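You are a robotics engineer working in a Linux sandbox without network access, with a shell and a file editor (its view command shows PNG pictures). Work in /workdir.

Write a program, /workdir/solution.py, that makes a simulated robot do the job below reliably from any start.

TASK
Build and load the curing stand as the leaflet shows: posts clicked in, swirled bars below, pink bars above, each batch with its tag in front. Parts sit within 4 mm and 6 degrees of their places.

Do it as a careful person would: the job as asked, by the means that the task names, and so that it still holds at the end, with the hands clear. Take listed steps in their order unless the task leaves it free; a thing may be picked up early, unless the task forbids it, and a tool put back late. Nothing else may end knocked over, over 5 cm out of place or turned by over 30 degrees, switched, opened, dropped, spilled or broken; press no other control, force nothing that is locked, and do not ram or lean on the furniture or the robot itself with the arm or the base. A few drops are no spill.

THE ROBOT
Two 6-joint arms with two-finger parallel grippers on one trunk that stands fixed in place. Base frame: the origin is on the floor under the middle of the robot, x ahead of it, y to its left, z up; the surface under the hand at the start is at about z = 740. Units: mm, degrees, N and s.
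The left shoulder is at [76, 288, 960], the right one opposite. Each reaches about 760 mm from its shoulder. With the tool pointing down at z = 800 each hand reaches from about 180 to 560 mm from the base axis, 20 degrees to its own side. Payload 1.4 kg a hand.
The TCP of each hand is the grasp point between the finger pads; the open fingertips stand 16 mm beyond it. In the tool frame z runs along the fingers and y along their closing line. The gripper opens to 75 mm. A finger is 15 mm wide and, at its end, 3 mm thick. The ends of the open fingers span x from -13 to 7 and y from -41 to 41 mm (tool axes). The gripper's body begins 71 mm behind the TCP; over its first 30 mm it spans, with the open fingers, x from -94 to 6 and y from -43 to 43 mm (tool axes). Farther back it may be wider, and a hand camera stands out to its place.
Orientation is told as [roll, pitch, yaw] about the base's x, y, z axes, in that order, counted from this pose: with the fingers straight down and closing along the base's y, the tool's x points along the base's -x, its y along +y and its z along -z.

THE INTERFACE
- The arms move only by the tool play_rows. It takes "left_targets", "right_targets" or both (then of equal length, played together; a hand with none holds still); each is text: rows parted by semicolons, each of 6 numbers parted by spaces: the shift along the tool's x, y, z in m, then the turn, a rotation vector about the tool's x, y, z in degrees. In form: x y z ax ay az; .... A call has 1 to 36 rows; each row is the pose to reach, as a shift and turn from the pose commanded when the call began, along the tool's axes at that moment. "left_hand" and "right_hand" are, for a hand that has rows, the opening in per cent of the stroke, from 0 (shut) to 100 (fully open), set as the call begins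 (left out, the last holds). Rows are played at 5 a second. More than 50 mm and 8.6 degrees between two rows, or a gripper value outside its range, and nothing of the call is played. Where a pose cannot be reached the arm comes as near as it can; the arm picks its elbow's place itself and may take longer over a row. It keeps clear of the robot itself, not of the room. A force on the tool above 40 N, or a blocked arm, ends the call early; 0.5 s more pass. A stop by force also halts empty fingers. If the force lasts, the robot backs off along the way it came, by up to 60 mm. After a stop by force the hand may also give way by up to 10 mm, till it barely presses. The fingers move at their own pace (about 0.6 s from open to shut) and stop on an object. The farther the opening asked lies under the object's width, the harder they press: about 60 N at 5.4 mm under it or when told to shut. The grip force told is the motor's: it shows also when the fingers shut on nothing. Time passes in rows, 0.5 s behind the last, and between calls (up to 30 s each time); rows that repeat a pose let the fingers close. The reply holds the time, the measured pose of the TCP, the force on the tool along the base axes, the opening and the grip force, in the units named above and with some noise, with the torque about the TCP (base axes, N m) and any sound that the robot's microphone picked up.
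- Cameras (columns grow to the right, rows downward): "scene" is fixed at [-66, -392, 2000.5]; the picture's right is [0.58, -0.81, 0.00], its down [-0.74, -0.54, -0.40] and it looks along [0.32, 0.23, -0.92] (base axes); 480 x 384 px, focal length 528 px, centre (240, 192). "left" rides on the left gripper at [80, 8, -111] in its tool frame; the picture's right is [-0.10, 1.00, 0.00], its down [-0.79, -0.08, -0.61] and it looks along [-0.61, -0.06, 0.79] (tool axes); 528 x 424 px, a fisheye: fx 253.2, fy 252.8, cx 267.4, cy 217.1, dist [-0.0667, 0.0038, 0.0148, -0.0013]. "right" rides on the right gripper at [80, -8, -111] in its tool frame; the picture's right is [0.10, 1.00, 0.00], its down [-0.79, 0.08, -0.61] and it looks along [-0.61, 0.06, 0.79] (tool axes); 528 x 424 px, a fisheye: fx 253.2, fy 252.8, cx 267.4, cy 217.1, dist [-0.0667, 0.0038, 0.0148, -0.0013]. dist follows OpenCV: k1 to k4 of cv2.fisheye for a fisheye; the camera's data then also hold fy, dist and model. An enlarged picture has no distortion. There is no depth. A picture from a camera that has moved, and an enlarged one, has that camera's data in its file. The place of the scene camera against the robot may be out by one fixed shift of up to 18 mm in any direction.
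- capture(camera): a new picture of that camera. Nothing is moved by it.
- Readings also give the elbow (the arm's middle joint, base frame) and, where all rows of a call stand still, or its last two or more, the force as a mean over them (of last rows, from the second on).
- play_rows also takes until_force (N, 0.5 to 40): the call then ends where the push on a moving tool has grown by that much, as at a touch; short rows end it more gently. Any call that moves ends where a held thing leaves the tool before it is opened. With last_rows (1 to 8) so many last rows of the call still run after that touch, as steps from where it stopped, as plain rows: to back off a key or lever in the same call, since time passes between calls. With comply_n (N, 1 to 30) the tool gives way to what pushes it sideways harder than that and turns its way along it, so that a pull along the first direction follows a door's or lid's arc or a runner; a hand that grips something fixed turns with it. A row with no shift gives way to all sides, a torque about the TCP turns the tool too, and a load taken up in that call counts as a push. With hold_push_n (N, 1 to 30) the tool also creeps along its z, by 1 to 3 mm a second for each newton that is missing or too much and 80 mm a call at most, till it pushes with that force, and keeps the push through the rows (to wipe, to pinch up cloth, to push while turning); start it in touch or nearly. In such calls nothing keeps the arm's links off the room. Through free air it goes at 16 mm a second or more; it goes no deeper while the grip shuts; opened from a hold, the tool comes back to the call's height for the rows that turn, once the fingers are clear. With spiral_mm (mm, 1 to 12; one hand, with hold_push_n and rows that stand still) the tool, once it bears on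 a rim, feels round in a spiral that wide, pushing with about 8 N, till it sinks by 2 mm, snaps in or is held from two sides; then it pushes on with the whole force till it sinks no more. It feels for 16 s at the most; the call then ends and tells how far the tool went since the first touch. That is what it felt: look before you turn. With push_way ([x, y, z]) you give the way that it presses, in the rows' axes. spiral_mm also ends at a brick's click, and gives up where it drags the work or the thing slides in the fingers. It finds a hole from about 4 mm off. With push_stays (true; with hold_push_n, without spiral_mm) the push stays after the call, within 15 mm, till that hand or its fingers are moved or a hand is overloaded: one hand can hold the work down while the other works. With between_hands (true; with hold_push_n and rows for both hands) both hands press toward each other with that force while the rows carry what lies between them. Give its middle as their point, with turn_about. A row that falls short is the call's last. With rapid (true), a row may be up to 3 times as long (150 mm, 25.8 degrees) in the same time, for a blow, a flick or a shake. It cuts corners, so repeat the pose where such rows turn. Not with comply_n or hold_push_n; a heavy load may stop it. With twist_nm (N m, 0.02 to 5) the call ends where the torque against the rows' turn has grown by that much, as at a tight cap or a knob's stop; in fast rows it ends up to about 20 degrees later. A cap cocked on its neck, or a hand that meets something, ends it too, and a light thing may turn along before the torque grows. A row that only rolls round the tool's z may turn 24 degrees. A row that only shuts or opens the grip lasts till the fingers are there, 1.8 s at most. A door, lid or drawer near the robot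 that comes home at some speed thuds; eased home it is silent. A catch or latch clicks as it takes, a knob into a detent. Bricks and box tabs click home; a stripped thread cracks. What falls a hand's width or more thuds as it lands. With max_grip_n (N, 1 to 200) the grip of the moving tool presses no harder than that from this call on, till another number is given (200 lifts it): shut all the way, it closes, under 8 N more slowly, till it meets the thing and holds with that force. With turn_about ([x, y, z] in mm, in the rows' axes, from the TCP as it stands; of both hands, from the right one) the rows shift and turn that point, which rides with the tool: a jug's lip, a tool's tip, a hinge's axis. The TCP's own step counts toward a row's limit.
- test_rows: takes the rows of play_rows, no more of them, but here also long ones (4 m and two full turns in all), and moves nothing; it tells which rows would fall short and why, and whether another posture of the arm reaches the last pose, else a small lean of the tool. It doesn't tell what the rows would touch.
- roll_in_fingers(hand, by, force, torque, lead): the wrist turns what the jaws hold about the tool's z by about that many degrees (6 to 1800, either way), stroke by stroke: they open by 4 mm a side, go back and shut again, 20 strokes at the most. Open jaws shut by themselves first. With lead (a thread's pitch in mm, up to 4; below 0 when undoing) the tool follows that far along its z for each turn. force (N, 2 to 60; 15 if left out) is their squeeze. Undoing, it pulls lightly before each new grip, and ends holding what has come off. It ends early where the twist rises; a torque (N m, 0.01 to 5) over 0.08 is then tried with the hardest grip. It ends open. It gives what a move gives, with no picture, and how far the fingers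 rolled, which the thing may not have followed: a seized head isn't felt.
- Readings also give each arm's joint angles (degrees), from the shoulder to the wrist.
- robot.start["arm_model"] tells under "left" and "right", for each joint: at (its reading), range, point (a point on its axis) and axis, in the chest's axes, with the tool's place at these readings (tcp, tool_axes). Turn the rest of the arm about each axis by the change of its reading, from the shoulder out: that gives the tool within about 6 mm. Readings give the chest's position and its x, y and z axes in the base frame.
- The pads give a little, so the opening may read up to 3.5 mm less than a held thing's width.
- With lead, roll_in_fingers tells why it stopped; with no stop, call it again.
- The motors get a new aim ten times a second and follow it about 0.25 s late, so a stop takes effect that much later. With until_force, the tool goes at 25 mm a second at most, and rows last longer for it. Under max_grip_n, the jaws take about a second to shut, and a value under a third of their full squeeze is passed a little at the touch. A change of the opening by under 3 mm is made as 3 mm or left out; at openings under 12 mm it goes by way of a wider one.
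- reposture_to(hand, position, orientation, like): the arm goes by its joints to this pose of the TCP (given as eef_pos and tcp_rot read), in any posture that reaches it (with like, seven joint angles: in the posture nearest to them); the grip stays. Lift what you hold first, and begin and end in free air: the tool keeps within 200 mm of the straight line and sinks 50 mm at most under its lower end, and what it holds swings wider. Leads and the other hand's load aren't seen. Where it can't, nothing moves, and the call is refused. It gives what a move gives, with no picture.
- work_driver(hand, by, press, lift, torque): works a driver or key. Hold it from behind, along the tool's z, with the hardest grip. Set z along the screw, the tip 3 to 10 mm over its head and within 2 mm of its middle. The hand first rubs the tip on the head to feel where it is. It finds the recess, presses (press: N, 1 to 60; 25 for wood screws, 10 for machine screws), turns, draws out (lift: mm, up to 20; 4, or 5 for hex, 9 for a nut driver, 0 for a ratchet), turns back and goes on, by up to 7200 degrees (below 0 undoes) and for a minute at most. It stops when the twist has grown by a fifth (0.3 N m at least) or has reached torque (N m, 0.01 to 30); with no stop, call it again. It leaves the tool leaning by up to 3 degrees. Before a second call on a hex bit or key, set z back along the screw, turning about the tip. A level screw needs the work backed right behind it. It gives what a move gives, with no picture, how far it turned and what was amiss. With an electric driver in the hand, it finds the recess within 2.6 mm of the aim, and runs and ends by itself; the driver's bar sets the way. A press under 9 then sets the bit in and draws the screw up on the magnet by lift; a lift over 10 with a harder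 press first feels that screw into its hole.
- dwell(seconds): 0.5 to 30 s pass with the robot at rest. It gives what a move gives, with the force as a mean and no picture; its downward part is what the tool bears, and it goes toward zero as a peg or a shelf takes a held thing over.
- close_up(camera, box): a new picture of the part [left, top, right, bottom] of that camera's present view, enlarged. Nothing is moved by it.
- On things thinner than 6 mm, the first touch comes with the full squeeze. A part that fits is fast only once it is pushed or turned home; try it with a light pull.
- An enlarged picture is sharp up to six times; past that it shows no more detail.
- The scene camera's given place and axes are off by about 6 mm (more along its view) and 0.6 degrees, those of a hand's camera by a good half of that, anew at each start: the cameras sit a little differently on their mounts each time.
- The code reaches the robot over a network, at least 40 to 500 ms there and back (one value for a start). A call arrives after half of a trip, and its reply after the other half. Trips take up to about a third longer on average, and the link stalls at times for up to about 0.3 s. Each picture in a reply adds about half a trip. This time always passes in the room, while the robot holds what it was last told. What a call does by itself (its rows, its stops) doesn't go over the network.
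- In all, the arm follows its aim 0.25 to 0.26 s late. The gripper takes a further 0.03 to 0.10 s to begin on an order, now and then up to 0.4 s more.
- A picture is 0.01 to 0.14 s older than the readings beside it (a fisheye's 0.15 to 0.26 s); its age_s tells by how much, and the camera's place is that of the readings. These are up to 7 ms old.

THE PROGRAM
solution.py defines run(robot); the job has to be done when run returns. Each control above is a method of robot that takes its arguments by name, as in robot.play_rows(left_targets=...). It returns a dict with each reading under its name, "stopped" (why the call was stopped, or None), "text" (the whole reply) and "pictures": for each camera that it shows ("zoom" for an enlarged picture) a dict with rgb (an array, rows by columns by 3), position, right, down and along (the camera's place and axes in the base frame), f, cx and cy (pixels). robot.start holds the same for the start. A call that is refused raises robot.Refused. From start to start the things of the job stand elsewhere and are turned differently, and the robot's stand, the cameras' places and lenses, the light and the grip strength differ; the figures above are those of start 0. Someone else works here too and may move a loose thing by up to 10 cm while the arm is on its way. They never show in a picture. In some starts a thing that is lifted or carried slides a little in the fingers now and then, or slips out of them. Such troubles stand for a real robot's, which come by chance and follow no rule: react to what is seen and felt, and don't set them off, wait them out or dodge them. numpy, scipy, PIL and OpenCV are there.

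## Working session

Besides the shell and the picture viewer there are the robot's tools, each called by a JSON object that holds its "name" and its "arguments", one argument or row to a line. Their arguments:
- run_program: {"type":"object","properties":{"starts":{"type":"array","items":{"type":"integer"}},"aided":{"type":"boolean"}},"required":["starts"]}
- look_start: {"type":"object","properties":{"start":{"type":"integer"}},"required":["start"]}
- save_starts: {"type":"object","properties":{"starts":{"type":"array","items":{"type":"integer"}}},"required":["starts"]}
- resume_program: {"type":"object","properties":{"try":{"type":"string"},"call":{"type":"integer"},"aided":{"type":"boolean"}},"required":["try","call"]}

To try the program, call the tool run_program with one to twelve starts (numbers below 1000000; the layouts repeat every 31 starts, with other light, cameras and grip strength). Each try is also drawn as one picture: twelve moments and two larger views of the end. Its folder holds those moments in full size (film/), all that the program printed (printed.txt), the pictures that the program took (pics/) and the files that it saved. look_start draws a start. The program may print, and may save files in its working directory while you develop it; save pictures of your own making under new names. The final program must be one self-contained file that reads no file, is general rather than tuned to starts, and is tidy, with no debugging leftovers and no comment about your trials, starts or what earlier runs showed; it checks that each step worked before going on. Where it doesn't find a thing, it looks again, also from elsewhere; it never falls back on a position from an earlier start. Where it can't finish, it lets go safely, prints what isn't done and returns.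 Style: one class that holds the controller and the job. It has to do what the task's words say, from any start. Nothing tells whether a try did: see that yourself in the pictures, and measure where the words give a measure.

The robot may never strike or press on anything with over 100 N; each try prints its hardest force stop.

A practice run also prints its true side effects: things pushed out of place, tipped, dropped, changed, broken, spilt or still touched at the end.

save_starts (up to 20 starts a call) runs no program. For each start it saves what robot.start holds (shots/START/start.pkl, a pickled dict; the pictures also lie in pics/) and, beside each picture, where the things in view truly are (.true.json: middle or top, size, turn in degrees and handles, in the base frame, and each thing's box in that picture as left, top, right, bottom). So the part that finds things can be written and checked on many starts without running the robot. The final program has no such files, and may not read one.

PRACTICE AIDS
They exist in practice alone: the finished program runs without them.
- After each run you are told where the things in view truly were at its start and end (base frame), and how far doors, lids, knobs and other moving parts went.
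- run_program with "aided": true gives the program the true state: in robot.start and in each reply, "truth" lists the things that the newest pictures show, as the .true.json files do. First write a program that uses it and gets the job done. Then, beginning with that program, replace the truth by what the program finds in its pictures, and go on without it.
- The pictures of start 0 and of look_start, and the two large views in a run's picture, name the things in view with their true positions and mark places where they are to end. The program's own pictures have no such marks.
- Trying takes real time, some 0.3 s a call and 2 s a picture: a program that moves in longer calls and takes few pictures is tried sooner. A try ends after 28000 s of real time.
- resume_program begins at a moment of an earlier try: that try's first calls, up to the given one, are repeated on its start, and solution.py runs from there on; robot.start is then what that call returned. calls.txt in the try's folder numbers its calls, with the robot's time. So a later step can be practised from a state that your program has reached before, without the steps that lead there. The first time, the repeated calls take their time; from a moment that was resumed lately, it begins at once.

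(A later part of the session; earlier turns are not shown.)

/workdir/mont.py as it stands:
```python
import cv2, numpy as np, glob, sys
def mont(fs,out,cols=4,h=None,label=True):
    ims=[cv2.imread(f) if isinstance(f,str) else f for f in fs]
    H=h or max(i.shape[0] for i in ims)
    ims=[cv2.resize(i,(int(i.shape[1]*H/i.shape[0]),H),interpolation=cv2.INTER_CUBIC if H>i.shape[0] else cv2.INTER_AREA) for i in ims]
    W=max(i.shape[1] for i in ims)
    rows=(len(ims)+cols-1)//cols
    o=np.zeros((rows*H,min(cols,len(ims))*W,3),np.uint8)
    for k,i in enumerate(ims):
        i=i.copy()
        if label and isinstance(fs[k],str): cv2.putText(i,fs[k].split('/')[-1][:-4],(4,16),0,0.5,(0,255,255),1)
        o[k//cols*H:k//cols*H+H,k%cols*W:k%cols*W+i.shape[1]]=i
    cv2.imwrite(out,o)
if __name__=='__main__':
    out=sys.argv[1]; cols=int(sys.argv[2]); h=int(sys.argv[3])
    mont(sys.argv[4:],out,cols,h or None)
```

{"name": "run_program", "arguments": {
  "starts": [0,1,2,3,4,5,7,11,13,16,24,26]
}}

```text
start 0: the program ran to its end; ended at 606 s after 298 calls; force stops 0; side effects: none; picture: runs/076_start0/film.png
truly, at the start (base frame, mm): bottom slatted shelf middle [408.0, -118.0, 748.0], turned -92.0 degrees; green-ended shelf middle [243.0, -127.0, 748.0], turned -93.0 degrees; swirled soap bar middle [209.0, 144.0, 770.0], turned -111.0 degrees; swirled soap bar middle [273.0, 133.0, 770.0], turned -90.0 degrees; swirled soap bar middle [337.0, 144.0, 770.0], turned -81.0 degrees; swirled soap bar middle [403.0, 133.0, 770.0], turned -92.0 degrees; swirled soap bar middle [458.0, 150.0, 770.0], turned -94.0 degrees; swirled soap bar middle [528.0, 144.0, 770.0], turned -86.0 degrees; batch tag middle [538.0, 32.0, 764.0], turned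 -94.0 degrees; rose clay soap bar middle [210.0, -376.0, 770.0], turned -106.0 degrees; rose clay soap bar middle [267.0, -377.0, 770.0], turned -90.0 degrees; rose clay soap bar middle [330.0, -396.0, 770.0], turned -94.0 degrees; rose clay soap bar middle [389.0, -393.0, 770.0], turned -95.0 degrees; rose clay soap bar middle [450.0, -371.0, 770.0], turned -70.0 degrees; rose clay soap bar middle [523.0, -404.0, 770.0], turned -102.0 degrees; batch tag middle [520.0, -238.0, 764.0], turned -94.0 degrees
truly, at the end (base frame, mm): bottom slatted shelf middle [407.0, -118.0, 748.0], turned -92.0 degrees; green-ended shelf middle [243.0, -127.0, 748.0], turned -93.0 degrees; swirled soap bar middle [418.0, -96.0, 778.0], turned -2.0 degrees; swirled soap bar middle [411.0, -239.0, 778.0], turned 178.0 degrees; swirled soap bar middle [413.0, -191.0, 778.0], turned 178.0 degrees; swirled soap bar middle [413.0, -142.0, 778.0], turned 178.0 degrees; swirled soap bar middle [419.0, -48.0, 778.0], turned -2.0 degrees; swirled soap bar middle [419.0, 1.0, 778.0], turned -2.0 degrees; batch tag middle [351.0, -115.0, 763.0], turned -92.0 degrees; rose clay soap bar middle [210.0, -376.0, 770.0], turned -106.0 degrees; rose clay soap bar middle [267.0, -377.0, 770.0], turned -90.0 degrees; rose clay soap bar middle [330.0, -396.0, 770.0], turned -94.0 degrees; rose clay soap bar middle [389.0, -393.0, 770.0], turned -95.0 degrees; rose clay soap bar middle [450.0, -371.0, 770.0], turned -70.0 degrees; rose clay soap bar middle [523.0, -404.0, 770.0], turned -102.0 degrees; batch tag middle [340.0, 126.0, 758.0], turned -89.0 degrees
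swirl tag OK 55
rose tag OK 53

start 1: the program ran to its end; ended at 669 s after 306 calls; force stops 0; side effects: none; picture: runs/076_start1/film.png
truly, at the start (base frame, mm): bottom slatted shelf middle [462.0, 35.0, 748.0], turned -91.0 degrees; green-ended shelf middle [297.0, 43.0, 748.0], turned -89.0 degrees; swirled soap bar middle [253.0, 281.0, 770.0], turned -87.0 degrees; swirled soap bar middle [304.0, 302.0, 770.0], turned -84.0 degrees; swirled soap bar middle [357.0, 305.0, 770.0], turned -94.0 degrees; swirled soap bar middle [441.0, 302.0, 770.0], turned -87.0 degrees; swirled soap bar middle [513.0, 286.0, 770.0], turned -93.0 degrees; swirled soap bar middle [575.0, 265.0, 770.0], turned -69.0 degrees; batch tag middle [580.0, 168.0, 764.0], turned -89.0 degrees; rose clay soap bar middle [254.0, -215.0, 770.0], turned -79.0 degrees; rose clay soap bar middle [320.0, -257.0, 770.0], turned -110.0 degrees; rose clay soap bar middle [379.0, -214.0, 770.0], turned -92.0 degrees; rose clay soap bar middle [435.0, -237.0, 770.0], turned -80.0 degrees; rose clay soap bar middle [511.0, -218.0, 770.0], turned -85.0 degrees; rose clay soap bar middle [585.0, -241.0, 770.0], turned -98.0 degrees; batch tag middle [585.0, -102.0, 764.0], turned -89.0 degrees
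truly, at the end (base frame, mm): bottom slatted shelf middle [461.0, 34.0, 748.0], turned -91.0 degrees; green-ended shelf middle [297.0, 43.0, 748.0], turned -89.0 degrees; swirled soap bar middle [467.0, -87.0, 778.0], turned -1.0 degrees; swirled soap bar middle [467.0, -37.0, 778.0], turned -2.0 degrees; swirled soap bar middle [469.0, 10.0, 778.0], turned -1.0 degrees; swirled soap bar middle [469.0, 57.0, 778.0], turned -1.0 degrees; swirled soap bar middle [470.0, 105.0, 778.0], turned -1.0 degrees; swirled soap bar middle [472.0, 153.0, 778.0], turned -1.0 degrees; batch tag middle [405.0, 36.0, 763.0], turned -91.0 degrees; rose clay soap bar middle [254.0, -215.0, 770.0], turned -79.0 degrees; rose clay soap bar middle [320.0, -257.0, 770.0], turned -110.0 degrees; rose clay soap bar middle [379.0, -214.0, 770.0], turned -92.0 degrees; rose clay soap bar middle [435.0, -237.0, 770.0], turned -80.0 degrees; rose clay soap bar middle [511.0, -218.0, 770.0], turned -85.0 degrees; rose clay soap bar middle [585.0, -241.0, 770.0], turned -98.0 degrees; batch tag middle [386.0, -310.0, 741.0], turned 180.0 degrees
swirl tag OK 67
rose tag FAIL Trouble('no arm reaches') 31

start 2: the program ran to its end; ended at 1990 s after 1408 calls; force stops 0; side effects: cr swirl0 is still touched; picture: runs/076_start2/film.png
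truly, at the start (base frame, mm): bottom slatted shelf middle [415.0, -20.0, 748.0], turned -90.0 degrees; green-ended shelf middle [267.0, -7.0, 748.0], turned -90.0 degrees; swirled soap bar middle [199.0, 224.0, 770.0], turned -78.0 degrees; swirled soap bar middle [279.0, 245.0, 770.0], turned -85.0 degrees; swirled soap bar middle [339.0, 235.0, 770.0], turned -92.0 degrees; swirled soap bar middle [395.0, 262.0, 770.0], turned -81.0 degrees; swirled soap bar middle [450.0, 240.0, 770.0], turned -95.0 degrees; swirled soap bar middle [562.0, 241.0, 770.0], turned -77.0 degrees; batch tag middle [525.0, 100.0, 764.0], turned -87.0 degrees; rose clay soap bar middle [200.0, -275.0, 770.0], turned -95.0 degrees; rose clay soap bar middle [278.0, -255.0, 770.0], turned -85.0 degrees; rose clay soap bar middle [338.0, -300.0, 770.0], turned -92.0 degrees; rose clay soap bar middle [397.0, -304.0, 770.0], turned -86.0 degrees; rose clay soap bar middle [450.0, -297.0, 770.0], turned -87.0 degrees; rose clay soap bar middle [519.0, -273.0, 770.0], turned -93.0 degrees; batch tag middle [537.0, -170.0, 764.0], turned -87.0 degrees
truly, at the end (base frame, mm): bottom slatted shelf middle [415.0, -20.0, 748.0], turned -90.0 degrees; green-ended shelf middle [267.0, -7.0, 748.0], turned -90.0 degrees; swirled soap bar middle [424.0, 103.0, 788.0], turned -178.0 degrees; swirled soap bar middle [424.0, -139.0, 778.0], turned 180.0 degrees; swirled soap bar middle [423.0, -93.0, 778.0], turned 0.0 degrees; swirled soap bar middle [423.0, -44.0, 778.0], turned 0.0 degrees; swirled soap bar middle [424.0, 2.0, 778.0], turned 0.0 degrees; swirled soap bar middle [422.0, 53.0, 778.0], turned 0.0 degrees; batch tag middle [525.0, 100.0, 764.0], turned -87.0 degrees; rose clay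 soap bar middle [200.0, -275.0, 770.0], turned -95.0 degrees; rose clay soap bar middle [278.0, -255.0, 770.0], turned -85.0 degrees; rose clay soap bar middle [338.0, -300.0, 770.0], turned -92.0 degrees; rose clay soap bar middle [397.0, -304.0, 770.0], turned -86.0 degrees; rose clay soap bar middle [450.0, -297.0, 770.0], turned -87.0 degrees; rose clay soap bar middle [519.0, -273.0, 770.0], turned -93.0 degrees; batch tag middle [537.0, -170.0, 764.0], turned -87.0 degrees
core.Trouble: the swirled bar does not go in

start 3: the program ran to its end; ended at 905 s after 416 calls; force stops 0; side effects: none; picture: runs/076_start3/film.png
truly, at the start (base frame, mm): bottom slatted shelf middle [472.0, -29.0, 748.0], turned -88.0 degrees; green-ended shelf middle [302.0, -31.0, 748.0], turned -93.0 degrees; swirled soap bar middle [266.0, 224.0, 770.0], turned -100.0 degrees; swirled soap bar middle [328.0, 269.0, 770.0], turned -96.0 degrees; swirled soap bar middle [382.0, 224.0, 770.0], turned -97.0 degrees; swirled soap bar middle [439.0, 209.0, 770.0], turned -95.0 degrees; swirled soap bar middle [510.0, 244.0, 770.0], turned -95.0 degrees; swirled soap bar middle [581.0, 239.0, 770.0], turned -73.0 degrees; batch tag middle [601.0, 110.0, 764.0], turned -90.0 degrees; rose clay soap bar middle [263.0, -299.0, 770.0], turned -95.0 degrees; rose clay soap bar middle [329.0, -301.0, 770.0], turned -87.0 degrees; rose clay soap bar middle [384.0, -318.0, 770.0], turned -91.0 degrees; rose clay soap bar middle [430.0, -266.0, 770.0], turned -89.0 degrees; rose clay soap bar middle [481.0, -302.0, 770.0], turned -94.0 degrees; rose clay soap bar middle [553.0, -279.0, 770.0], turned -106.0 degrees; batch tag middle [603.0, -160.0, 764.0],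 turned -90.0 degrees
truly, at the end (base frame, mm): bottom slatted shelf middle [472.0, -29.0, 748.0], turned -88.0 degrees; green-ended shelf middle [302.0, -31.0, 748.0], turned -93.0 degrees; swirled soap bar middle [484.0, -148.0, 778.0], turned -178.0 degrees; swirled soap bar middle [480.0, -53.0, 778.0], turned -178.0 degrees; swirled soap bar middle [481.0, -100.0, 778.0], turned -178.0 degrees; swirled soap bar middle [481.0, -3.0, 778.0], turned -178.0 degrees; swirled soap bar middle [478.0, 43.0, 778.0], turned -178.0 degrees; swirled soap bar middle [477.0, 90.0, 778.0], turned 2.0 degrees; batch tag middle [461.0, 264.0, 741.0], turned 1.0 degrees; rose clay soap bar middle [263.0, -299.0, 770.0], turned -95.0 degrees; rose clay soap bar middle [329.0, -301.0, 770.0], turned -87.0 degrees; rose clay soap bar middle [384.0, -318.0, 770.0], turned -91.0 degrees; rose clay soap bar middle [430.0, -266.0, 770.0], turned -89.0 degrees; rose clay soap bar middle [481.0, -302.0, 770.0], turned -94.0 degrees; rose clay soap bar middle [553.0, -279.0, 770.0], turned -106.0 degrees; batch tag middle [302.0, 245.0, 741.0], turned 149.0 degrees
swirl tag FAIL Limit() 153
rose tag OK 63

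start 4: the program ran to its end; ended at 654 s after 288 calls; force stops 0; side effects: none; picture: runs/076_start4/film.png
truly, at the start (base frame, mm): bottom slatted shelf middle [417.0, 76.0, 748.0], turned -94.0 degrees; green-ended shelf middle [245.0, 84.0, 748.0], turned -89.0 degrees; swirled soap bar middle [201.0, 346.0, 770.0], turned -86.0 degrees; swirled soap bar middle [253.0, 367.0, 770.0], turned -88.0 degrees; swirled soap bar middle [340.0, 316.0, 770.0], turned -94.0 degrees; swirled soap bar middle [392.0, 358.0, 770.0], turned -83.0 degrees; swirled soap bar middle [459.0, 361.0, 770.0], turned -98.0 degrees; swirled soap bar middle [519.0, 352.0, 770.0], turned -85.0 degrees; batch tag middle [544.0, 212.0, 764.0], turned -93.0 degrees; rose clay soap bar middle [213.0, -150.0, 770.0], turned -86.0 degrees; rose clay soap bar middle [273.0, -226.0, 770.0], turned -84.0 degrees; rose clay soap bar middle [325.0, -175.0, 770.0], turned -90.0 degrees; rose clay soap bar middle [389.0, -185.0, 770.0], turned -70.0 degrees; rose clay soap bar middle [455.0, -212.0, 770.0], turned -101.0 degrees; rose clay soap bar middle [545.0, -199.0, 770.0], turned -103.0 degrees; batch tag middle [532.0, -57.0, 764.0], turned -93.0 degrees
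truly, at the end (base frame, mm): bottom slatted shelf middle [416.0, 76.0, 748.0], turned -94.0 degrees; green-ended shelf middle [245.0, 84.0, 748.0], turned -89.0 degrees; swirled soap bar middle [433.0, 194.0, 778.0], turned 175.0 degrees; swirled soap bar middle [415.0, -45.0, 778.0], turned -4.0 degrees; swirled soap bar middle [420.0, 3.0, 778.0], turned -5.0 degrees; swirled soap bar middle [421.0, 52.0, 778.0], turned -5.0 degrees; swirled soap bar middle [425.0, 100.0, 778.0], turned 176.0 degrees; swirled soap bar middle [430.0, 147.0, 778.0], turned -5.0 degrees; batch tag middle [506.0, 146.0, 741.0], turned -94.0 degrees; rose clay soap bar middle [213.0, -150.0, 770.0], turned -86.0 degrees; rose clay soap bar middle [273.0, -226.0, 770.0], turned -84.0 degrees; rose clay soap bar middle [325.0, -175.0, 770.0], turned -90.0 degrees; rose clay soap bar middle [389.0, -185.0, 770.0], turned -70.0 degrees; rose clay soap bar middle [455.0, -212.0, 770.0], turned -101.0 degrees; rose clay soap bar middle [545.0, -199.0, 770.0], turned -103.0 degrees; batch tag middle [569.0, -56.0, 751.0], turned -93.0 degrees
swirl tag FAIL Trouble('no arm reaches') 48
rose tag FAIL Trouble('no arm reaches') 30

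start 5: the program ran to its end; ended at 910 s after 344 calls; force stops 0; side effects: none; picture: runs/076_start5/film.png
truly, at the start (base frame, mm): bottom slatted shelf middle [415.0, -75.0, 748.0], turned -88.0 degrees; green-ended shelf middle [241.0, -55.0, 748.0], turned -90.0 degrees; swirled soap bar middle [206.0, 214.0, 770.0], turned -107.0 degrees; swirled soap bar middle [270.0, 175.0, 770.0], turned -88.0 degrees; swirled soap bar middle [327.0, 211.0, 770.0], turned -77.0 degrees; swirled soap bar middle [390.0, 211.0, 770.0], turned -93.0 degrees; swirled soap bar middle [458.0, 203.0, 770.0], turned -84.0 degrees; swirled soap bar middle [540.0, 148.0, 770.0], turned -85.0 degrees; batch tag middle [531.0, 52.0, 764.0], turned -89.0 degrees; rose clay soap bar middle [206.0, -312.0, 770.0], turned -98.0 degrees; rose clay soap bar middle [257.0, -355.0, 770.0], turned -91.0 degrees; rose clay soap bar middle [323.0, -336.0, 770.0], turned -80.0 degrees; rose clay soap bar middle [404.0, -325.0, 770.0], turned -94.0 degrees; rose clay soap bar middle [461.0, -348.0, 770.0], turned -85.0 degrees; rose clay soap bar middle [594.0, -321.0, 770.0], turned -102.0 degrees; batch tag middle [534.0, -218.0, 764.0], turned -89.0 degrees
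truly, at the end (base frame, mm): bottom slatted shelf middle [422.0, -76.0, 748.0], turned -86.0 degrees; green-ended shelf middle [241.0, -55.0, 748.0], turned -90.0 degrees; swirled soap bar middle [432.0, -99.0, 778.0], turned 5.0 degrees; swirled soap bar middle [436.0, -196.0, 778.0], turned -176.0 degrees; swirled soap bar middle [433.0, -148.0, 778.0], turned -176.0 degrees; swirled soap bar middle [428.0, -51.0, 778.0], turned 3.0 degrees; swirled soap bar middle [425.0, -4.0, 778.0], turned 3.0 degrees; swirled soap bar middle [421.0, 46.0, 778.0], turned 4.0 degrees; batch tag middle [365.0, -80.0, 763.0], turned -86.0 degrees; rose clay soap bar middle [206.0, -312.0, 770.0], turned -98.0 degrees; rose clay soap bar middle [257.0, -355.0, 770.0], turned -91.0 degrees; rose clay soap bar middle [323.0, -336.0, 770.0], turned -80.0 degrees; rose clay soap bar middle [404.0, -325.0, 770.0], turned -94.0 degrees; rose clay soap bar middle [461.0, -348.0, 770.0], turned -85.0 degrees; rose clay soap bar middle [594.0, -321.0, 770.0], turned -102.0 degrees; batch tag middle [351.0, 169.0, 758.0], turned -89.0 degrees
swirl tag FAIL Trouble('no arm reaches') 90
rose tag OK 49

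start 7: the program ran to its end; ended at 876 s after 431 calls; force stops 0; side effects: none; picture: runs/076_start7/film.png
truly, at the start (base frame, mm): bottom slatted shelf middle [413.0, -81.0, 748.0], turned -94.0 degrees; green-ended shelf middle [240.0, -80.0, 748.0], turned -88.0 degrees; swirled soap bar middle [211.0, 163.0, 770.0], turned -90.0 degrees; swirled soap bar middle [262.0, 151.0, 770.0], turned -94.0 degrees; swirled soap bar middle [343.0, 186.0, 770.0], turned -91.0 degrees; swirled soap bar middle [391.0, 204.0, 770.0], turned -94.0 degrees; swirled soap bar middle [446.0, 172.0, 770.0], turned -79.0 degrees; swirled soap bar middle [526.0, 193.0, 770.0], turned -77.0 degrees; batch tag middle [547.0, 79.0, 764.0], turned -94.0 degrees; rose clay soap bar middle [209.0, -362.0, 770.0], turned -104.0 degrees; rose clay soap bar middle [267.0, -352.0, 770.0], turned -95.0 degrees; rose clay soap bar middle [314.0, -323.0, 770.0], turned -90.0 degrees; rose clay soap bar middle [370.0, -334.0, 770.0], turned -88.0 degrees; rose clay soap bar middle [447.0, -346.0, 770.0], turned -92.0 degrees; rose clay soap bar middle [519.0, -315.0, 770.0], turned -112.0 degrees; batch tag middle [529.0, -190.0, 764.0], turned -94.0 degrees
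truly, at the end (base frame, mm): bottom slatted shelf middle [413.0, -81.0, 748.0], turned -94.0 degrees; green-ended shelf middle [240.0, -80.0, 748.0], turned -88.0 degrees; swirled soap bar middle [426.0, -9.0, 778.0], turned -3.0 degrees; swirled soap bar middle [412.0, -202.0, 778.0], turned 176.0 degrees; swirled soap bar middle [416.0, -152.0, 778.0], turned 177.0 degrees; swirled soap bar middle [418.0, -105.0, 778.0], turned -3.0 degrees; swirled soap bar middle [422.0, -56.0, 778.0], turned -3.0 degrees; swirled soap bar middle [427.0, 38.0, 778.0], turned -4.0 degrees; batch tag middle [246.0, 194.0, 741.0], turned -30.0 degrees; rose clay soap bar middle [209.0, -362.0, 770.0], turned -104.0 degrees; rose clay soap bar middle [267.0, -352.0, 770.0], turned -95.0 degrees; rose clay soap bar middle [314.0, -323.0, 770.0], turned -90.0 degrees; rose clay soap bar middle [370.0, -334.0, 770.0], turned -88.0 degrees; rose clay soap bar middle [447.0, -346.0, 770.0], turned -92.0 degrees; rose clay soap bar middle [519.0, -315.0, 770.0], turned -112.0 degrees; batch tag middle [399.0, 207.0, 758.0], turned -30.0 degrees
swirl tag FAIL Limit() 151
rose tag OK 41

start 11: the program ran to its end; ended at 689 s after 314 calls; force stops 0; side effects: none; picture: runs/076_start11/film.png
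truly, at the start (base frame, mm): bottom slatted shelf middle [414.0, 30.0, 748.0], turned -90.0 degrees; green-ended shelf middle [242.0, 31.0, 748.0], turned -88.0 degrees; swirled soap bar middle [189.0, 266.0, 770.0], turned -85.0 degrees; swirled soap bar middle [243.0, 294.0, 770.0], turned -96.0 degrees; swirled soap bar middle [303.0, 302.0, 770.0], turned -97.0 degrees; swirled soap bar middle [382.0, 265.0, 770.0], turned -85.0 degrees; swirled soap bar middle [455.0, 264.0, 770.0], turned -83.0 degrees; swirled soap bar middle [542.0, 291.0, 770.0], turned -87.0 degrees; batch tag middle [544.0, 158.0, 764.0], turned -95.0 degrees; rose clay soap bar middle [196.0, -242.0, 770.0], turned -87.0 degrees; rose clay soap bar middle [260.0, -211.0, 770.0], turned -81.0 degrees; rose clay soap bar middle [332.0, -244.0, 770.0], turned -104.0 degrees; rose clay soap bar middle [399.0, -247.0, 770.0], turned -88.0 degrees; rose clay soap bar middle [458.0, -231.0, 770.0], turned -95.0 degrees; rose clay soap bar middle [535.0, -220.0, 770.0], turned -107.0 degrees; batch tag middle [522.0, -111.0, 764.0], turned -95.0 degrees
truly, at the end (base frame, mm): bottom slatted shelf middle [415.0, 30.0, 748.0], turned -90.0 degrees; green-ended shelf middle [219.0, 12.0, 748.0], turned -88.0 degrees; swirled soap bar middle [424.0, 151.0, 778.0], turned 0.0 degrees; swirled soap bar middle [424.0, -89.0, 778.0], turned 0.0 degrees; swirled soap bar middle [422.0, -42.0, 778.0], turned 180.0 degrees; swirled soap bar middle [423.0, 6.0, 778.0], turned 0.0 degrees; swirled soap bar middle [423.0, 53.0, 778.0], turned 0.0 degrees; swirled soap bar middle [422.0, 102.0, 778.0], turned 0.0 degrees; batch tag middle [551.0, 147.0, 779.0], turned -160.0 degrees; rose clay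 soap bar middle [196.0, -242.0, 770.0], turned -87.0 degrees; rose clay soap bar middle [260.0, -211.0, 770.0], turned -81.0 degrees; rose clay soap bar middle [332.0, -244.0, 770.0], turned -104.0 degrees; rose clay soap bar middle [399.0, -247.0, 770.0], turned -88.0 degrees; rose clay soap bar middle [458.0, -231.0, 770.0], turned -95.0 degrees; rose clay soap bar middle [535.0, -220.0, 770.0], turned -107.0 degrees; batch tag middle [348.0, -338.0, 758.0], turned 178.0 degrees
swirl tag FAIL Trouble('the swirl tag was not found again') 30
rose tag OK 45

start 13: the program ran to its end; ended at 486 s after 237 calls; force stops 0; side effects: none; picture: runs/076_start13/film.png
truly, at the start (base frame, mm): bottom slatted shelf middle [425.0, 80.0, 748.0], turned -88.0 degrees; green-ended shelf middle [257.0, 89.0, 748.0], turned -87.0 degrees; swirled soap bar middle [204.0, 344.0, 770.0], turned -87.0 degrees; swirled soap bar middle [269.0, 360.0, 770.0], turned -94.0 degrees; swirled soap bar middle [317.0, 329.0, 770.0], turned -88.0 degrees; swirled soap bar middle [391.0, 328.0, 770.0], turned -79.0 degrees; swirled soap bar middle [462.0, 345.0, 770.0], turned -95.0 degrees; swirled soap bar middle [534.0, 353.0, 770.0], turned -71.0 degrees; batch tag middle [539.0, 208.0, 764.0], turned -90.0 degrees; rose clay soap bar middle [198.0, -191.0, 770.0], turned -103.0 degrees; rose clay soap bar middle [260.0, -202.0, 770.0], turned -83.0 degrees; rose clay soap bar middle [324.0, -192.0, 770.0], turned -107.0 degrees; rose clay soap bar middle [388.0, -199.0, 770.0], turned -96.0 degrees; rose clay soap bar middle [444.0, -180.0, 770.0], turned -78.0 degrees; rose clay soap bar middle [528.0, -159.0, 770.0], turned -88.0 degrees; batch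 tag middle [539.0, -62.0, 764.0], turned -90.0 degrees
truly, at the end (base frame, mm): bottom slatted shelf middle [525.0, 118.0, 748.0], turned -99.0 degrees; green-ended shelf middle [257.0, 89.0, 748.0], turned -87.0 degrees; swirled soap bar middle [520.0, 47.0, 778.0], turned 170.0 degrees; swirled soap bar middle [512.0, 1.0, 778.0], turned 171.0 degrees; swirled soap bar middle [534.0, 113.0, 777.0], turned -10.0 degrees; swirled soap bar middle [550.0, 166.0, 783.0], turned -27.0 degrees; swirled soap bar middle [560.0, 213.0, 785.0], turned 151.0 degrees; swirled soap bar middle [557.0, 254.0, 775.0], turned -9.0 degrees; batch tag middle [466.0, 218.0, 741.0], turned -92.0 degrees; rose clay soap bar middle [198.0, -191.0, 770.0], turned -103.0 degrees; rose clay soap bar middle [260.0, -202.0, 770.0], turned -83.0 degrees; rose clay soap bar middle [324.0, -192.0, 770.0], turned -107.0 degrees; rose clay soap bar middle [388.0, -199.0, 770.0], turned -96.0 degrees; rose clay soap bar middle [444.0, -180.0, 770.0], turned -78.0 degrees; rose clay soap bar middle [528.0, -159.0, 770.0], turned -88.0 degrees; batch tag middle [584.0, -51.0, 764.0], turned -99.0 degrees
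swirl tag FAIL Trouble('the swirl tag was not found again') 30
rose tag FAIL Trouble('the rack was not found again') 13

start 16: the program ran to its end; ended at 611 s after 251 calls; force stops 0; side effects: none; picture: runs/076_start16/film.png
truly, at the start (base frame, mm): bottom slatted shelf middle [414.0, 80.0, 748.0], turned -90.0 degrees; green-ended shelf middle [246.0, 69.0, 748.0], turned -91.0 degrees; swirled soap bar middle [206.0, 312.0, 770.0], turned -80.0 degrees; swirled soap bar middle [280.0, 351.0, 770.0], turned -96.0 degrees; swirled soap bar middle [335.0, 351.0, 770.0], turned -93.0 degrees; swirled soap bar middle [384.0, 310.0, 770.0], turned -91.0 degrees; swirled soap bar middle [443.0, 351.0, 770.0], turned -105.0 degrees; swirled soap bar middle [505.0, 355.0, 770.0], turned -102.0 degrees; batch tag middle [526.0, 224.0, 764.0], turned -91.0 degrees; rose clay soap bar middle [203.0, -174.0, 770.0], turned -67.0 degrees; rose clay soap bar middle [270.0, -168.0, 770.0], turned -92.0 degrees; rose clay soap bar middle [332.0, -181.0, 770.0], turned -80.0 degrees; rose clay soap bar middle [390.0, -170.0, 770.0], turned -88.0 degrees; rose clay soap bar middle [449.0, -157.0, 770.0], turned -70.0 degrees; rose clay soap bar middle [522.0, -190.0, 770.0], turned -105.0 degrees; batch tag middle [520.0, -46.0, 764.0], turned -91.0 degrees
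truly, at the end (base frame, mm): bottom slatted shelf middle [414.0, 80.0, 748.0], turned -90.0 degrees; green-ended shelf middle [246.0, 69.0, 748.0], turned -91.0 degrees; swirled soap bar middle [422.0, -40.0, 778.0], turned -180.0 degrees; swirled soap bar middle [422.0, 8.0, 778.0], turned 180.0 degrees; swirled soap bar middle [423.0, 57.0, 778.0], turned 0.0 degrees; swirled soap bar middle [421.0, 105.0, 778.0], turned 0.0 degrees; swirled soap bar middle [422.0, 151.0, 778.0], turned 180.0 degrees; swirled soap bar middle [422.0, 200.0, 778.0], turned 180.0 degrees; batch tag middle [456.0, 122.0, 809.0], turned -90.0 degrees; rose clay soap bar middle [203.0, -174.0, 770.0], turned -67.0 degrees; rose clay soap bar middle [270.0, -168.0, 770.0], turned -92.0 degrees; rose clay soap bar middle [332.0, -181.0, 770.0], turned -80.0 degrees; rose clay soap bar middle [390.0, -170.0, 770.0], turned -88.0 degrees; rose clay soap bar middle [449.0, -157.0, 770.0], turned -70.0 degrees; rose clay soap bar middle [522.0, -190.0, 770.0], turned -105.0 degrees; batch tag middle [410.0, -255.0, 741.0], turned -151.0 degrees
swirl tag FAIL Trouble('no arm reaches') 27
rose tag FAIL Trouble('no arm reaches') 30

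start 24: the program ran to its end; ended at 665 s after 261 calls; force stops 0; side effects: none; picture: runs/076_start24/film.png
truly, at the start (base frame, mm): bottom slatted shelf middle [405.0, -28.0, 748.0], turned -89.0 degrees; green-ended shelf middle [242.0, -25.0, 748.0], turned -91.0 degrees; swirled soap bar middle [213.0, 265.0, 770.0], turned -88.0 degrees; swirled soap bar middle [273.0, 227.0, 770.0], turned -77.0 degrees; swirled soap bar middle [330.0, 226.0, 770.0], turned -87.0 degrees; swirled soap bar middle [388.0, 237.0, 770.0], turned -108.0 degrees; swirled soap bar middle [450.0, 237.0, 770.0], turned -84.0 degrees; swirled soap bar middle [551.0, 243.0, 770.0], turned -71.0 degrees; batch tag middle [516.0, 121.0, 764.0], turned -90.0 degrees; rose clay soap bar middle [218.0, -265.0, 770.0], turned -99.0 degrees; rose clay soap bar middle [274.0, -279.0, 770.0], turned -91.0 degrees; rose clay soap bar middle [339.0, -311.0, 770.0], turned -92.0 degrees; rose clay soap bar middle [386.0, -261.0, 770.0], turned -87.0 degrees; rose clay soap bar middle [456.0, -317.0, 770.0], turned -87.0 degrees; rose clay soap bar middle [507.0, -312.0, 770.0], turned -95.0 degrees; batch tag middle [515.0, -149.0, 764.0], turned -90.0 degrees
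truly, at the end (base frame, mm): bottom slatted shelf middle [405.0, -28.0, 748.0], turned -89.0 degrees; green-ended shelf middle [242.0, -25.0, 748.0], turned -91.0 degrees; swirled soap bar middle [413.0, -149.0, 778.0], turned -179.0 degrees; swirled soap bar middle [412.0, -99.0, 778.0], turned 1.0 degrees; swirled soap bar middle [412.0, -52.0, 778.0], turned 1.0 degrees; swirled soap bar middle [414.0, -5.0, 778.0], turned -179.0 degrees; swirled soap bar middle [412.0, 44.0, 778.0], turned 1.0 degrees; swirled soap bar middle [410.0, 92.0, 778.0], turned 1.0 degrees; batch tag middle [516.0, 124.0, 770.0], turned -89.0 degrees; rose clay soap bar middle [218.0, -265.0, 770.0], turned -99.0 degrees; rose clay soap bar middle [274.0, -279.0, 770.0], turned -91.0 degrees; rose clay soap bar middle [339.0, -311.0, 770.0], turned -92.0 degrees; rose clay soap bar middle [386.0, -261.0, 770.0], turned -87.0 degrees; rose clay soap bar middle [456.0, -317.0, 770.0], turned -87.0 degrees; rose clay soap bar middle [507.0, -312.0, 770.0], turned -95.0 degrees; batch tag middle [487.0, -148.0, 753.0], turned -90.0 degrees
swirl tag FAIL Trouble('no arm reaches') 29
rose tag FAIL Trouble('no arm reaches') 29

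start 26: the program ran to its end; ended at 808 s after 398 calls; force stops 0; side effects: none; picture: runs/076_start26/film.png
truly, at the start (base frame, mm): bottom slatted shelf middle [420.0, -74.0, 748.0], turned -90.0 degrees; green-ended shelf middle [268.0, -65.0, 748.0], turned -90.0 degrees; swirled soap bar middle [207.0, 181.0, 770.0], turned -94.0 degrees; swirled soap bar middle [268.0, 172.0, 770.0], turned -94.0 degrees; swirled soap bar middle [328.0, 173.0, 770.0], turned -74.0 degrees; swirled soap bar middle [385.0, 163.0, 770.0], turned -92.0 degrees; swirled soap bar middle [453.0, 193.0, 770.0], turned -104.0 degrees; swirled soap bar middle [589.0, 179.0, 770.0], turned -75.0 degrees; batch tag middle [525.0, 71.0, 764.0], turned -89.0 degrees; rose clay soap bar middle [210.0, -327.0, 770.0], turned -65.0 degrees; rose clay soap bar middle [278.0, -315.0, 770.0], turned -92.0 degrees; rose clay soap bar middle [335.0, -307.0, 770.0], turned -91.0 degrees; rose clay soap bar middle [391.0, -306.0, 770.0], turned -103.0 degrees; rose clay soap bar middle [452.0, -314.0, 770.0], turned -99.0 degrees; rose clay soap bar middle [523.0, -304.0, 770.0], turned -63.0 degrees; batch tag middle [532.0, -199.0, 764.0], turned -89.0 degrees
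truly, at the end (base frame, mm): bottom slatted shelf middle [420.0, -73.0, 748.0], turned -90.0 degrees; green-ended shelf middle [268.0, -65.0, 748.0], turned -90.0 degrees; swirled soap bar middle [428.0, -98.0, 778.0], turned 0.0 degrees; swirled soap bar middle [426.0, -193.0, 778.0], turned 180.0 degrees; swirled soap bar middle [427.0, -147.0, 778.0], turned 179.0 degrees; swirled soap bar middle [429.0, -49.0, 778.0], turned -1.0 degrees; swirled soap bar middle [428.0, -1.0, 778.0], turned 179.0 degrees; swirled soap bar middle [429.0, 46.0, 778.0], turned -1.0 degrees; batch tag middle [364.0, -72.0, 763.0], turned 89.0 degrees; rose clay soap bar middle [210.0, -327.0, 770.0], turned -65.0 degrees; rose clay soap bar middle [278.0, -315.0, 770.0], turned -92.0 degrees; rose clay soap bar middle [335.0, -307.0, 770.0], turned -91.0 degrees; rose clay soap bar middle [391.0, -306.0, 770.0], turned -103.0 degrees; rose clay soap bar middle [452.0, -314.0, 770.0], turned -99.0 degrees; rose clay soap bar middle [523.0, -304.0, 770.0], turned -63.0 degrees; batch tag middle [253.0, 205.0, 741.0], turned 149.0 degrees
swirl tag OK 112
rose tag OK 82
```

```bash
cd /workdir; cat lg.sh; grep -n "CHECKPOINT\|TROUBLE\| plan " runs/076_start2/log.txt | cut -c1-200 | head -40
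```

```text
#!/bin/sh
# lg.sh run [from] [to] : compact log
awk -v a=${2:-0} -v b=${3:-99999} '($1~/^[0-9]+$/) && $1>=a && $1<=b' $1/log.txt | grep -v -E "${X:- glide | pulse | look |CHECKPOINT}" | sed -e 's/\([ [-]\)0\.\([0-9]\)/\1.\2/g' | cut -c1-${W:-200}
38:23 71 plan swirled bar 7 right turn 180 0 tilt 35.00 lean 0 at [0.00 0.00 13.0] open 41 spare 8 [6.5 7.5] J3 60.79
39:23 71 CHECKPOINT swirled_bar
93:59 139 plan swirled bar 9 left turn 0 0 tilt 28.00 lean 0 at [0.00 0.00 13.0] open 44 spare 8 [7.9 8.2] J3 128.86
94:59 139 CHECKPOINT swirled_bar
142:94 209 plan swirled bar 11 left turn 0 0 tilt 10.00 lean 0 at [0.00 0.00 13.0] open 44 spare 8 [8.0 9.4] J3 113.49
143:94 209 CHECKPOINT swirled_bar
181:121 260 plan swirled bar 8 left turn 0 0 tilt 10.00 lean 0 at [0.00 0.00 13.0] open 52 spare 8 [12.0 20.0] J3 97.13
182:121 260 CHECKPOINT swirled_bar
216:145 307 plan swirled bar 10 left turn 0 0 tilt 10.00 lean 0 at [0.00 0.00 13.0] open 48 spare 8 [10.0 8.1] J3 50.33
217:145 307 CHECKPOINT swirled_bar
256:170 352 plan swirled bar 12 left turn 0 0 tilt -10.00 lean -14 at [20.0 0.00 22.0] open 44 spare 4 [4.7 20.0] J3 131.53
257:170 352 CHECKPOINT swirled_bar
275:180 381 TROUBLE the fingers have no good hold of the swirled bar
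276:180 381 CHECKPOINT trouble
285:188 406 plan swirled bar 12 right turn 180 0 tilt 35.00 lean 14 at [0.00 0.00 13.0] open 48 spare 8 [5.5 20.0] J3 62.19
286:188 406 CHECKPOINT swirled_bar
522:347 655 TROUBLE the swirled bar does not go in
523:347 655 CHECKPOINT trouble
783:527 879 TROUBLE the swirled bar does not go in
784:527 879 CHECKPOINT trouble
975:662 1049 TROUBLE the swirled bar does not go in
976:662 1049 CHECKPOINT trouble
1166:787 1203 TROUBLE the swirled bar does not go in
1167:787 1203 CHECKPOINT trouble
1400:946 1401 TROUBLE the swirled bar does not go in
1401:946 1401 CHECKPOINT trouble
1634:1105 1601 TROUBLE the swirled bar does not go in
1635:1105 1601 CHECKPOINT trouble
1854:1259 1799 TROUBLE the swirled bar does not go in
1855:1259 1799 CHECKPOINT trouble
2069:1408 1990 TROUBLE the swirled bar does not go in
2070:1408 1990 CHECKPOINT trouble
2087:1408 1990 CHECKPOINT end
```

```bash
cd /workdir; X=" glide | pulse |CHECKPOINT" W=170 sh lg.sh runs/076_start2 170 250; ls runs/076_start2/o01[7-9]* runs/076_start2/o02[0-3]*
```

```text
170 352 look left [405.3 45.0 836.6] jump [-.30 .09 -.47 .04 .05 .02] b0.99 g1.00 r1.00
170 352 result swirled bar [-2.07 1.07 .36 .15 -.25 .22] .96
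170 352 plan swirled bar 12 left turn 0 0 tilt -10.00 lean -14 at [20.0 .00 22.0] open 44 spare 4 [4.7 20.0] J3 131.53
172 361 look left [195.3 207.2 840.6] jump [2.57 .96 -.42 .02 .14 .43] b0.99 g1.00 r1.00
172 361 follow swirled bar 12 [1.34 -1.71 .33 .04 .12 -.33] .91
174 364 trim left 2.0y* 1.1y .6x [.80 -.35 .22 .12 -.47 -.41] st [.07 .00 -.11 .02 .07 .01]
175 364 look left [194.7 203.2 841.0] jump [-.11 -.69 .11 -.14 .04 -.17] b1.00 g1.00 r1.00
175 364 follow swirled bar 12 [.07 .25 .32 -.00 .05 .21] .93
175 364 poise [.41 -1.23 -.05 -.00 -.49 -.75]
175 364 trim left .9y [.41 -1.32 .01 .01 -.49 -.75] st [.07 .00 -.11 .02 .07 .01]
176 369 trim left .7y [.59 -.68 .23 .08 -.28 -.52] st [.07 .00 -.11 .02 .07 .01]
176 369 at grasp [.58 -.63 .20 .07 -.27 -.52]
177 372 closed 30.40 26.20
178 376 drawn [26.0 15.0 .00] 27.70
180 381 TROUBLE the fingers have no good hold of the swirled bar
183 392 look left [240.6 222.8 928.1] jump [-1.65 -1.53 1.51 -.20 -.07 -.29] b1.00 g1.00
185 397 look left [215.7 306.8 929.7] jump [-.59 .93 -.41 .04 .22 -.09] b0.99 g0.99
188 406 look left [215.4 164.4 932.7] jump [.86 .53 -.23 .14 -.15 .27] b1.00 g1.00
188 406 refound swirled bar .88 [201.8 233.1 770.0] -79.06 [('swirled bar', .69), ('swirled bar', .69), ('swirled bar', .88), ('swirled bar', .71), ('flat swirled bar', .
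188 406 plan swirled bar 12 right turn 180 0 tilt 35.00 lean 14 at [.00 .00 13.0] open 48 spare 8 [5.5 20.0] J3 62.19
192 455 look right [203.5 221.0 823.8] jump [1.83 -3.8 -.62 -.31 -.08 -.26] s0.85
192 455 follow swirled bar 12 [-2.13 3.2 .06 .04 .03 -.29] .84
199 465 trim right 4.9y* 4.3z* 1.9y* 1.3x* 1.4x 1.1y 1.3y .6w [.80 -.06 1.20 .79 .21 1.00] st [.29 .02 .07 -.05 .04 .60]
200 465 look right [201.2 228.9 827.8] jump [-.88 .27 -.35 -.05 .11 .04] s0.79
200 465 follow swirled bar 12 [1.88 -.17 .18 .04 -.05 -.38] .79
200 465 follow swirled bar 12 [2.33 -1.31 1.99 -1.77 -.36 -.28] .76
200 465 poise [-2.03 .39 .59 .70 .45 1.40]
201 467 trim right 1.5x* .3x [.37 -.38 -.77 -.26 .01 -.27] st [.29 .02 .07 -.05 -.06 .50]
202 467 look right [203.6 228.1 826.4] jump [.07 .03 -.07 .01 .01 -.02] s0.81
202 467 follow swirled bar 12 [-.31 .12 .06 -.01 -.01 .20] .81
202 467 poise [.72 -.49 -.84 -.24 .02 -.50]
202 467 trim right .5x [.75 -.47 -.87 -.25 .05 -.49] st [.29 .02 .07 -.05 -.06 .50]
207 476 trim right 1.2y 1.3x* 1.5x* 1.5x 1.0z [.30 .35 1.91 .14 .30 .04] st [.29 .10 .07 -.12 -.01 .60]
207 476 at grasp [.29 .45 1.91 .15 .30 .01]
208 478 closed 27.70 28.90
209 478 look right [207.3 234.2 791.9] jump [.65 .45 .06 .07 -.03 .08] g1.00
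210 478 foot -1.96 -3.83
214 491 look right [408.6 96.7 817.1] jump [-2.78 2.69 1.91 .28 -.21 .22] b0.89 g1.00
214 491 grip swirled bar [-.30 .13 .09 -.34 .00 -.07] .84
214 491 miss [3.9 .10 -7.6 -.23 .40 -.35]
218 497 trim right 4.3x* 2.6z* 2.6z* 1.1x .8z [.39 -.46 -1.89 -.18 .29 .06] st [.23 .20 .12 -.08 -.02 .60]
219 497 look right [411.4 94.1 806.4] jump [-.00 -.18 -1.28 -.00 -.09 -.03] b0.89 g1.00
219 497 grip swirled bar [.27 -.11 -.17 -.28 .06 -.05] .87
219 497 miss [-1.29 .07 3.7 .52 -.31 .11]
224 505 trim right 1.5z* 2.2y 2.1x 1.5y 1.7y .7x [-.75 .20 -.24 -.27 -.09 .16] st [.23 .16 .02 -.01 .02 .27]
225 505 look right [411.4 93.8 810.0] jump [1.38 -1.24 .23 -.02 -.05 -.09] b0.88 g1.00
225 505 grip swirled bar [-.16 -.02 .09 -.11 -.04 -.12] .87
225 505 miss [-.85 1.59 -.15 .35 .12 .07]
226 507 trim right 2.3y .6y [-.12 .25 -.15 .13 .19 -.21] st [.23 .16 .02 -.01 .02 .17]
227 507 look right [410.7 95.2 809.8] jump [.25 -.18 .14 .06 .02 -.09] b0.90 g1.00
227 507 grip swirled bar [.01 -.10 .00 -.08 .01 -.09] .85
227 507 miss [.20 -.20 .03 -.10 -.26 .39]
229 510 grip swirled bar [.02 -.05 .00 -.06 .00 -.12] .89
229 510 in [1.39 2.05 .16 .10 .22 -.57] seen [1.66 2.11 1.80 .19 .16 -.57] [-6.2 -10.1 2.50]
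231 512 look right [410.5 95.0 808.1] jump [-.69 -.06 -.98 -.01 .03 .03] b0.90 g1.00
231 512 grip swirled bar [-.02 -.09 .00 -.06 -.06 -.10] .88
231 512 miss [2.15 -.35 2.03 .16 -.31 .62]
234 517 trim right 2.4x 2.7y 1.1y .8z [-1.25 .13 -2.11 -.62 -.40 -.07] st [.23 .16 .02 -.05 .03 .10]
235 517 look right [412.6 95.0 808.9] jump [.87 -.16 .80 -.00 .01 -.02] b0.87
235 517 grip swirled bar [.07 -.04 .00 -.05 -.05 -.09] .91
235 517 miss [-.66 .37 1.04 .66 .48 .26]
237 519 grip swirled bar [-.12 -.05 .01 -.02 .09 -.08] .88
237 519 in [3.5 1.48 -.04 -.60 -.52 -.21] seen [3.9 1.71 1.44 -.50 -.57 -.26] [-6.6 -10.7 2.90]
239 522 grip swirled bar [-.08 -.05 .04 .04 .02 -.09] .89
239 522 in [3.9 1.53 -.20 -.56 -.50 -.40] seen [4.1 1.86 1.44 -.47 -.58 -.38] [-7.5 -10.2 3.1]
241 524 look right [412.9 95.1 807.7] jump [-.66 .19 -.82 -.02 .03 .00] b0.89
241 524 grip swirled bar [.10 -.02 -.03 -.00 -.03 -.05] .88
241 524 miss [-5.0 .13 2.30 .80 .46 .48]
243 528 trim right 5.6x* 3.1y 1.0y [-.58 -.49 -.12 -.25 .26 .03] st [.23 .06 -.08 .05 -.04 .10]
244 528 look right [409.0 94.5 810.6] jump [.62 -.16 .65 .02 .00 -.03] b0.88 g1.00
244 528 grip swirled bar [.04 -.06 -.00 -.03 -.03 -.09] .89
244 528 miss [.07 1.30 -.83 .17 -.17 .10]
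246 531 trim right 1.9y 1.0y .8y [.16 -.41 1.05 .15 .38 -.27] st [.23 .06 -.08 .13 -.05 .09]
247 531 look right [408.6 95.4 810.7] jump [-.27 .32 -.06 .01 .01 .05] b0.89 g1.00
247 531 grip swirled bar [-.14 -.05 .06 .03 .02 -.04] .87
247 531 miss [.94 .13 -.94 -.17 -.40 .22]
249 534 grip swirled bar [.09 -.10 -.07 .02 .06 -.02] .88
249 534 in [-1.36 2.11 .24 .29 .40 -.17] seen [-.57 2.30 1.87 .37 .35 -.24] [-6.2 -11.2 2.00]
runs/076_start2/o0170.jpg
runs/076_start2/o0172.jpg
runs/076_start2/o0175.jpg
runs/076_start2/o0183.jpg
runs/076_start2/o0185.jpg
runs/076_start2/o0188.jpg
runs/076_start2/o0192.jpg
runs/076_start2/o0200.jpg
runs/076_start2/o0202.jpg
runs/076_start2/o0209.jpg
runs/076_start2/o0214.jpg
runs/076_start2/o0219.jpg
runs/076_start2/o0225.jpg
runs/076_start2/o0227.jpg
runs/076_start2/o0229.jpg
runs/076_start2/o0231.jpg
runs/076_start2/o0235.jpg
runs/076_start2/o0237.jpg
runs/076_start2/o0239.jpg
```

```bash
cd /workdir; grep " in \[" runs/076_start2/log.txt | awk '$1>200' | sed -e 's/\([ [-]\)0\.\([0-9]\)/\1.\2/g' | cut -c1-150 | head -50; python3 mont.py v/m.jpg 2 700 runs/076_start2/o0229.jpg runs/076_start2/o0249.jpg
```

```text
229 510 in [1.39 2.05 .16 .10 .22 -.57] seen [1.66 2.11 1.80 .19 .16 -.57] [-6.2 -10.1 2.50]
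237 519 in [3.5 1.48 -.04 -.60 -.52 -.21] seen [3.9 1.71 1.44 -.50 -.57 -.26] [-6.6 -10.7 2.90]
239 522 in [3.9 1.53 -.20 -.56 -.50 -.40] seen [4.1 1.86 1.44 -.47 -.58 -.38] [-7.5 -10.2 3.1]
249 534 in [-1.36 2.11 .24 .29 .40 -.17] seen [-.57 2.30 1.87 .37 .35 -.24] [-6.2 -11.2 2.00]
255 540 in [.63 2.28 .11 -.39 -.02 1.29] seen [1.16 2.40 1.76 -.29 -.11 1.23] [-2.60 -3.9 1.80]
263 550 in [1.73 .57 .13 -.16 -.02 -1.37] seen [1.22 1.30 1.65 -.10 -.14 -1.34] [-4.9 -6.6 2.30]
265 553 in [2.26 .41 .10 -.16 -.12 -1.42] seen [1.42 1.28 1.62 -.07 -.20 -1.36] [-4.8 -3.8 2.50]
275 564 in [6.1 1.48 .69 .41 .05 -.39] seen [6.0 1.81 1.90 .46 .01 -.35] [-7.3 -8.9 .80]
277 567 in [6.1 1.96 .69 .32 .06 -.31] seen [6.2 2.03 1.86 .43 -.02 -.31] [-3.8 -6.3 2.50]
285 576 in [-2.53 1.78 .39 .22 .49 .02] seen [-2.08 2.36 1.91 .31 .45 -.01] [-6.7 -7.6 2.40]
287 579 in [-1.92 1.88 .33 .22 .40 .03] seen [-1.80 2.57 1.95 .35 .34 .04] [-5.8 -7.7 1.20]
296 590 in [1.69 3.9 -.55 .15 -.35 .00] seen [2.16 4.0 1.36 .22 -.41 -.00] [-7.5 -10.7 2.00]
304 600 in [2.65 .39 -.64 -.63 -.59 .02] seen [2.46 1.39 1.31 -.56 -.68 .09] [-5.3 -9.5 2.00]
313 611 in [5.4 .16 .16 -.10 .51 1.24] seen [5.6 .94 1.83 .01 .36 1.22] [-7.3 -10.9 2.40]
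322 623 in [-1.14 2.71 .46 -.23 .13 -1.17] seen [-.91 2.98 1.76 -.09 .03 -1.18] [-4.0 -6.2 1.80]
324 625 in [-1.54 3.2 .04 -.25 .16 -1.17] seen [-.77 3.1 1.69 -.11 .09 -1.21] [-4.7 -5.6 2.20]
334 638 in [3.8 2.76 -.62 .05 -.18 -1.12] seen [3.6 3.5 1.43 .15 -.26 -1.05] [-3.6 -2.50 3.0]
344 650 in [-.17 -.41 .53 -.52 .27 .88] seen [-.55 .91 1.99 -.47 .19 .95] [-5.7 -9.1 1.60]
346 652 in [-.11 -.22 .44 -.46 .30 .87] seen [-.49 1.00 1.97 -.43 .20 .95] [-5.6 -7.5 2.10]
366 680 in [2.40 2.48 .10 -.96 -.18 .22] seen [2.82 2.41 1.60 -.89 -.26 .16] [-3.7 -6.8 2.40]
368 682 in [2.27 2.99 .02 -.94 -.31 .25] seen [2.98 2.54 1.62 -.87 -.36 .17] [-4.6 -8.7 2.50]
373 688 in [3.2 2.12 -1.18 -.87 -.28 .15] seen [3.4 2.91 1.49 -.80 -.36 .20] [-7.5 -10.6 2.30]
389 708 in [-.74 2.26 -.12 -.17 -.11 -.12] seen [.59 2.13 1.60 -.09 -.17 -.24] [-5.5 -7.4 2.70]
399 720 in [.52 2.70 -.03 -.80 -.07 1.54] seen [1.11 2.91 1.55 -.73 -.17 1.51] [-6.3 -7.6 1.90]
401 723 in [.72 2.82 -.02 -.76 -.16 1.55] seen [1.20 3.0 1.53 -.71 -.21 1.51] [-5.5 -5.7 2.20]
409 732 in [2.03 .79 -.11 -.19 -.60 -1.15] seen [1.81 1.35 1.30 -.09 -.70 -1.09] [-2.90 -3.1 2.70]
411 735 in [2.33 .56 -.12 -.17 -.65 -1.17] seen [1.94 1.41 1.25 -.08 -.76 -1.11] [-3.8 -4.6 2.80]
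426 754 in [5.9 2.02 -.02 .13 .06 -.09] seen [6.5 1.97 1.77 .21 -.02 -.09] [-3.8 -7.4 1.50]
443 775 in [-3.1 .91 -.10 -.05 -.46 .01] seen [-2.64 1.63 1.44 .01 -.56 .01] [-3.5 -4.5 2.80]
445 777 in [-3.5 1.30 -.07 -.08 -.46 -.02] seen [-2.57 1.73 1.43 -.04 -.54 -.04] [-1.90 -2.80 2.70]
457 792 in [.71 3.2 .17 .96 .41 -.19] seen [1.06 3.6 1.69 1.01 .34 -.15] [-3.0 -2.60 1.70]
459 795 in [.85 3.5 .27 .97 .28 -.15] seen [1.27 3.7 1.71 1.06 .23 -.09] [-1.60 -.40 2.50]
467 804 in [1.44 -.28 .26 .13 .09 .09] seen [1.51 .20 1.63 .21 .00 .04] [-6.4 -7.9 2.30]
469 806 in [.71 .59 .06 .11 .03 .09] seen [1.65 .24 1.60 .23 -.04 .06] [-4.5 -7.3 2.60]
482 822 in [3.3 .84 .06 -.07 .09 1.47] seen [4.1 .91 1.64 -.04 .01 1.42] [-3.9 -6.4 2.10]
484 825 in [3.6 .82 .15 -.09 .13 1.37] seen [4.2 .95 1.56 -.05 .06 1.38] [-2.30 -2.30 3.2]
500 844 in [-.60 2.95 .41 .45 .39 -1.51] seen [-.11 3.1 1.88 .54 .31 -1.48] [-3.1 -5.0 2.00]
502 846 in [-.46 3.2 .49 .50 .36 -1.55] seen [.08 3.2 1.84 .51 .29 -1.49] [-2.90 -4.3 2.90]
516 864 in [4.5 2.62 .32 .58 -.17 -1.15] seen [4.7 3.1 1.82 .69 -.25 -1.14] [-.20 -.50 3.1]
518 867 in [4.5 2.58 .01 .49 -.07 -1.32] seen [4.8 3.2 1.67 .58 -.15 -1.24] [-5.5 -8.9 2.50]
526 876 in [-.95 .69 .33 .23 .64 .83] seen [-.22 .69 2.05 .31 .57 .74] [-3.9 -6.5 2.40]
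555 916 in [1.52 2.11 .38 -.22 .15 .31] seen [2.07 2.24 1.79 -.15 .11 .31] [-5.0 -8.4 2.40]
557 919 in [1.88 2.54 .18 -.12 .14 .37] seen [2.38 2.47 1.76 -.03 .12 .37] [-3.3 -4.0 3.1]
567 931 in [2.34 2.49 .24 -.37 -.36 -.04] seen [2.76 2.66 1.58 -.32 -.39 -.05] [-3.5 -4.2 2.50]
569 934 in [2.28 2.69 .16 -.29 -.45 -.06] seen [2.76 2.75 1.64 -.21 -.46 -.06] [-3.1 -4.8 2.30]
576 942 in [-.37 1.85 -.23 .08 -.13 -.04] seen [.36 1.60 1.65 .13 -.18 -.11] [-2.30 -5.5 3.1]
583 951 in [1.25 1.66 -.35 -.13 .05 1.33] seen [1.50 2.32 1.73 -.08 .04 1.31] [-2.50 -4.2 2.60]
593 963 in [.63 1.56 .13 .26 .36 -1.07] seen [.94 1.89 1.91 .37 .29 -1.14] [-4.8 -6.9 2.00]
603 976 in [6.2 1.40 .04 .14 .20 -.04] seen [6.6 1.39 1.81 .26 .13 -.07] [-4.2 -7.3 3.1]
611 985 in [-3.4 1.01 -.11 -.26 .12 -.21] seen [-3.0 1.53 1.83 -.18 .06 -.24] [-1.40 -1.60 3.4]
```

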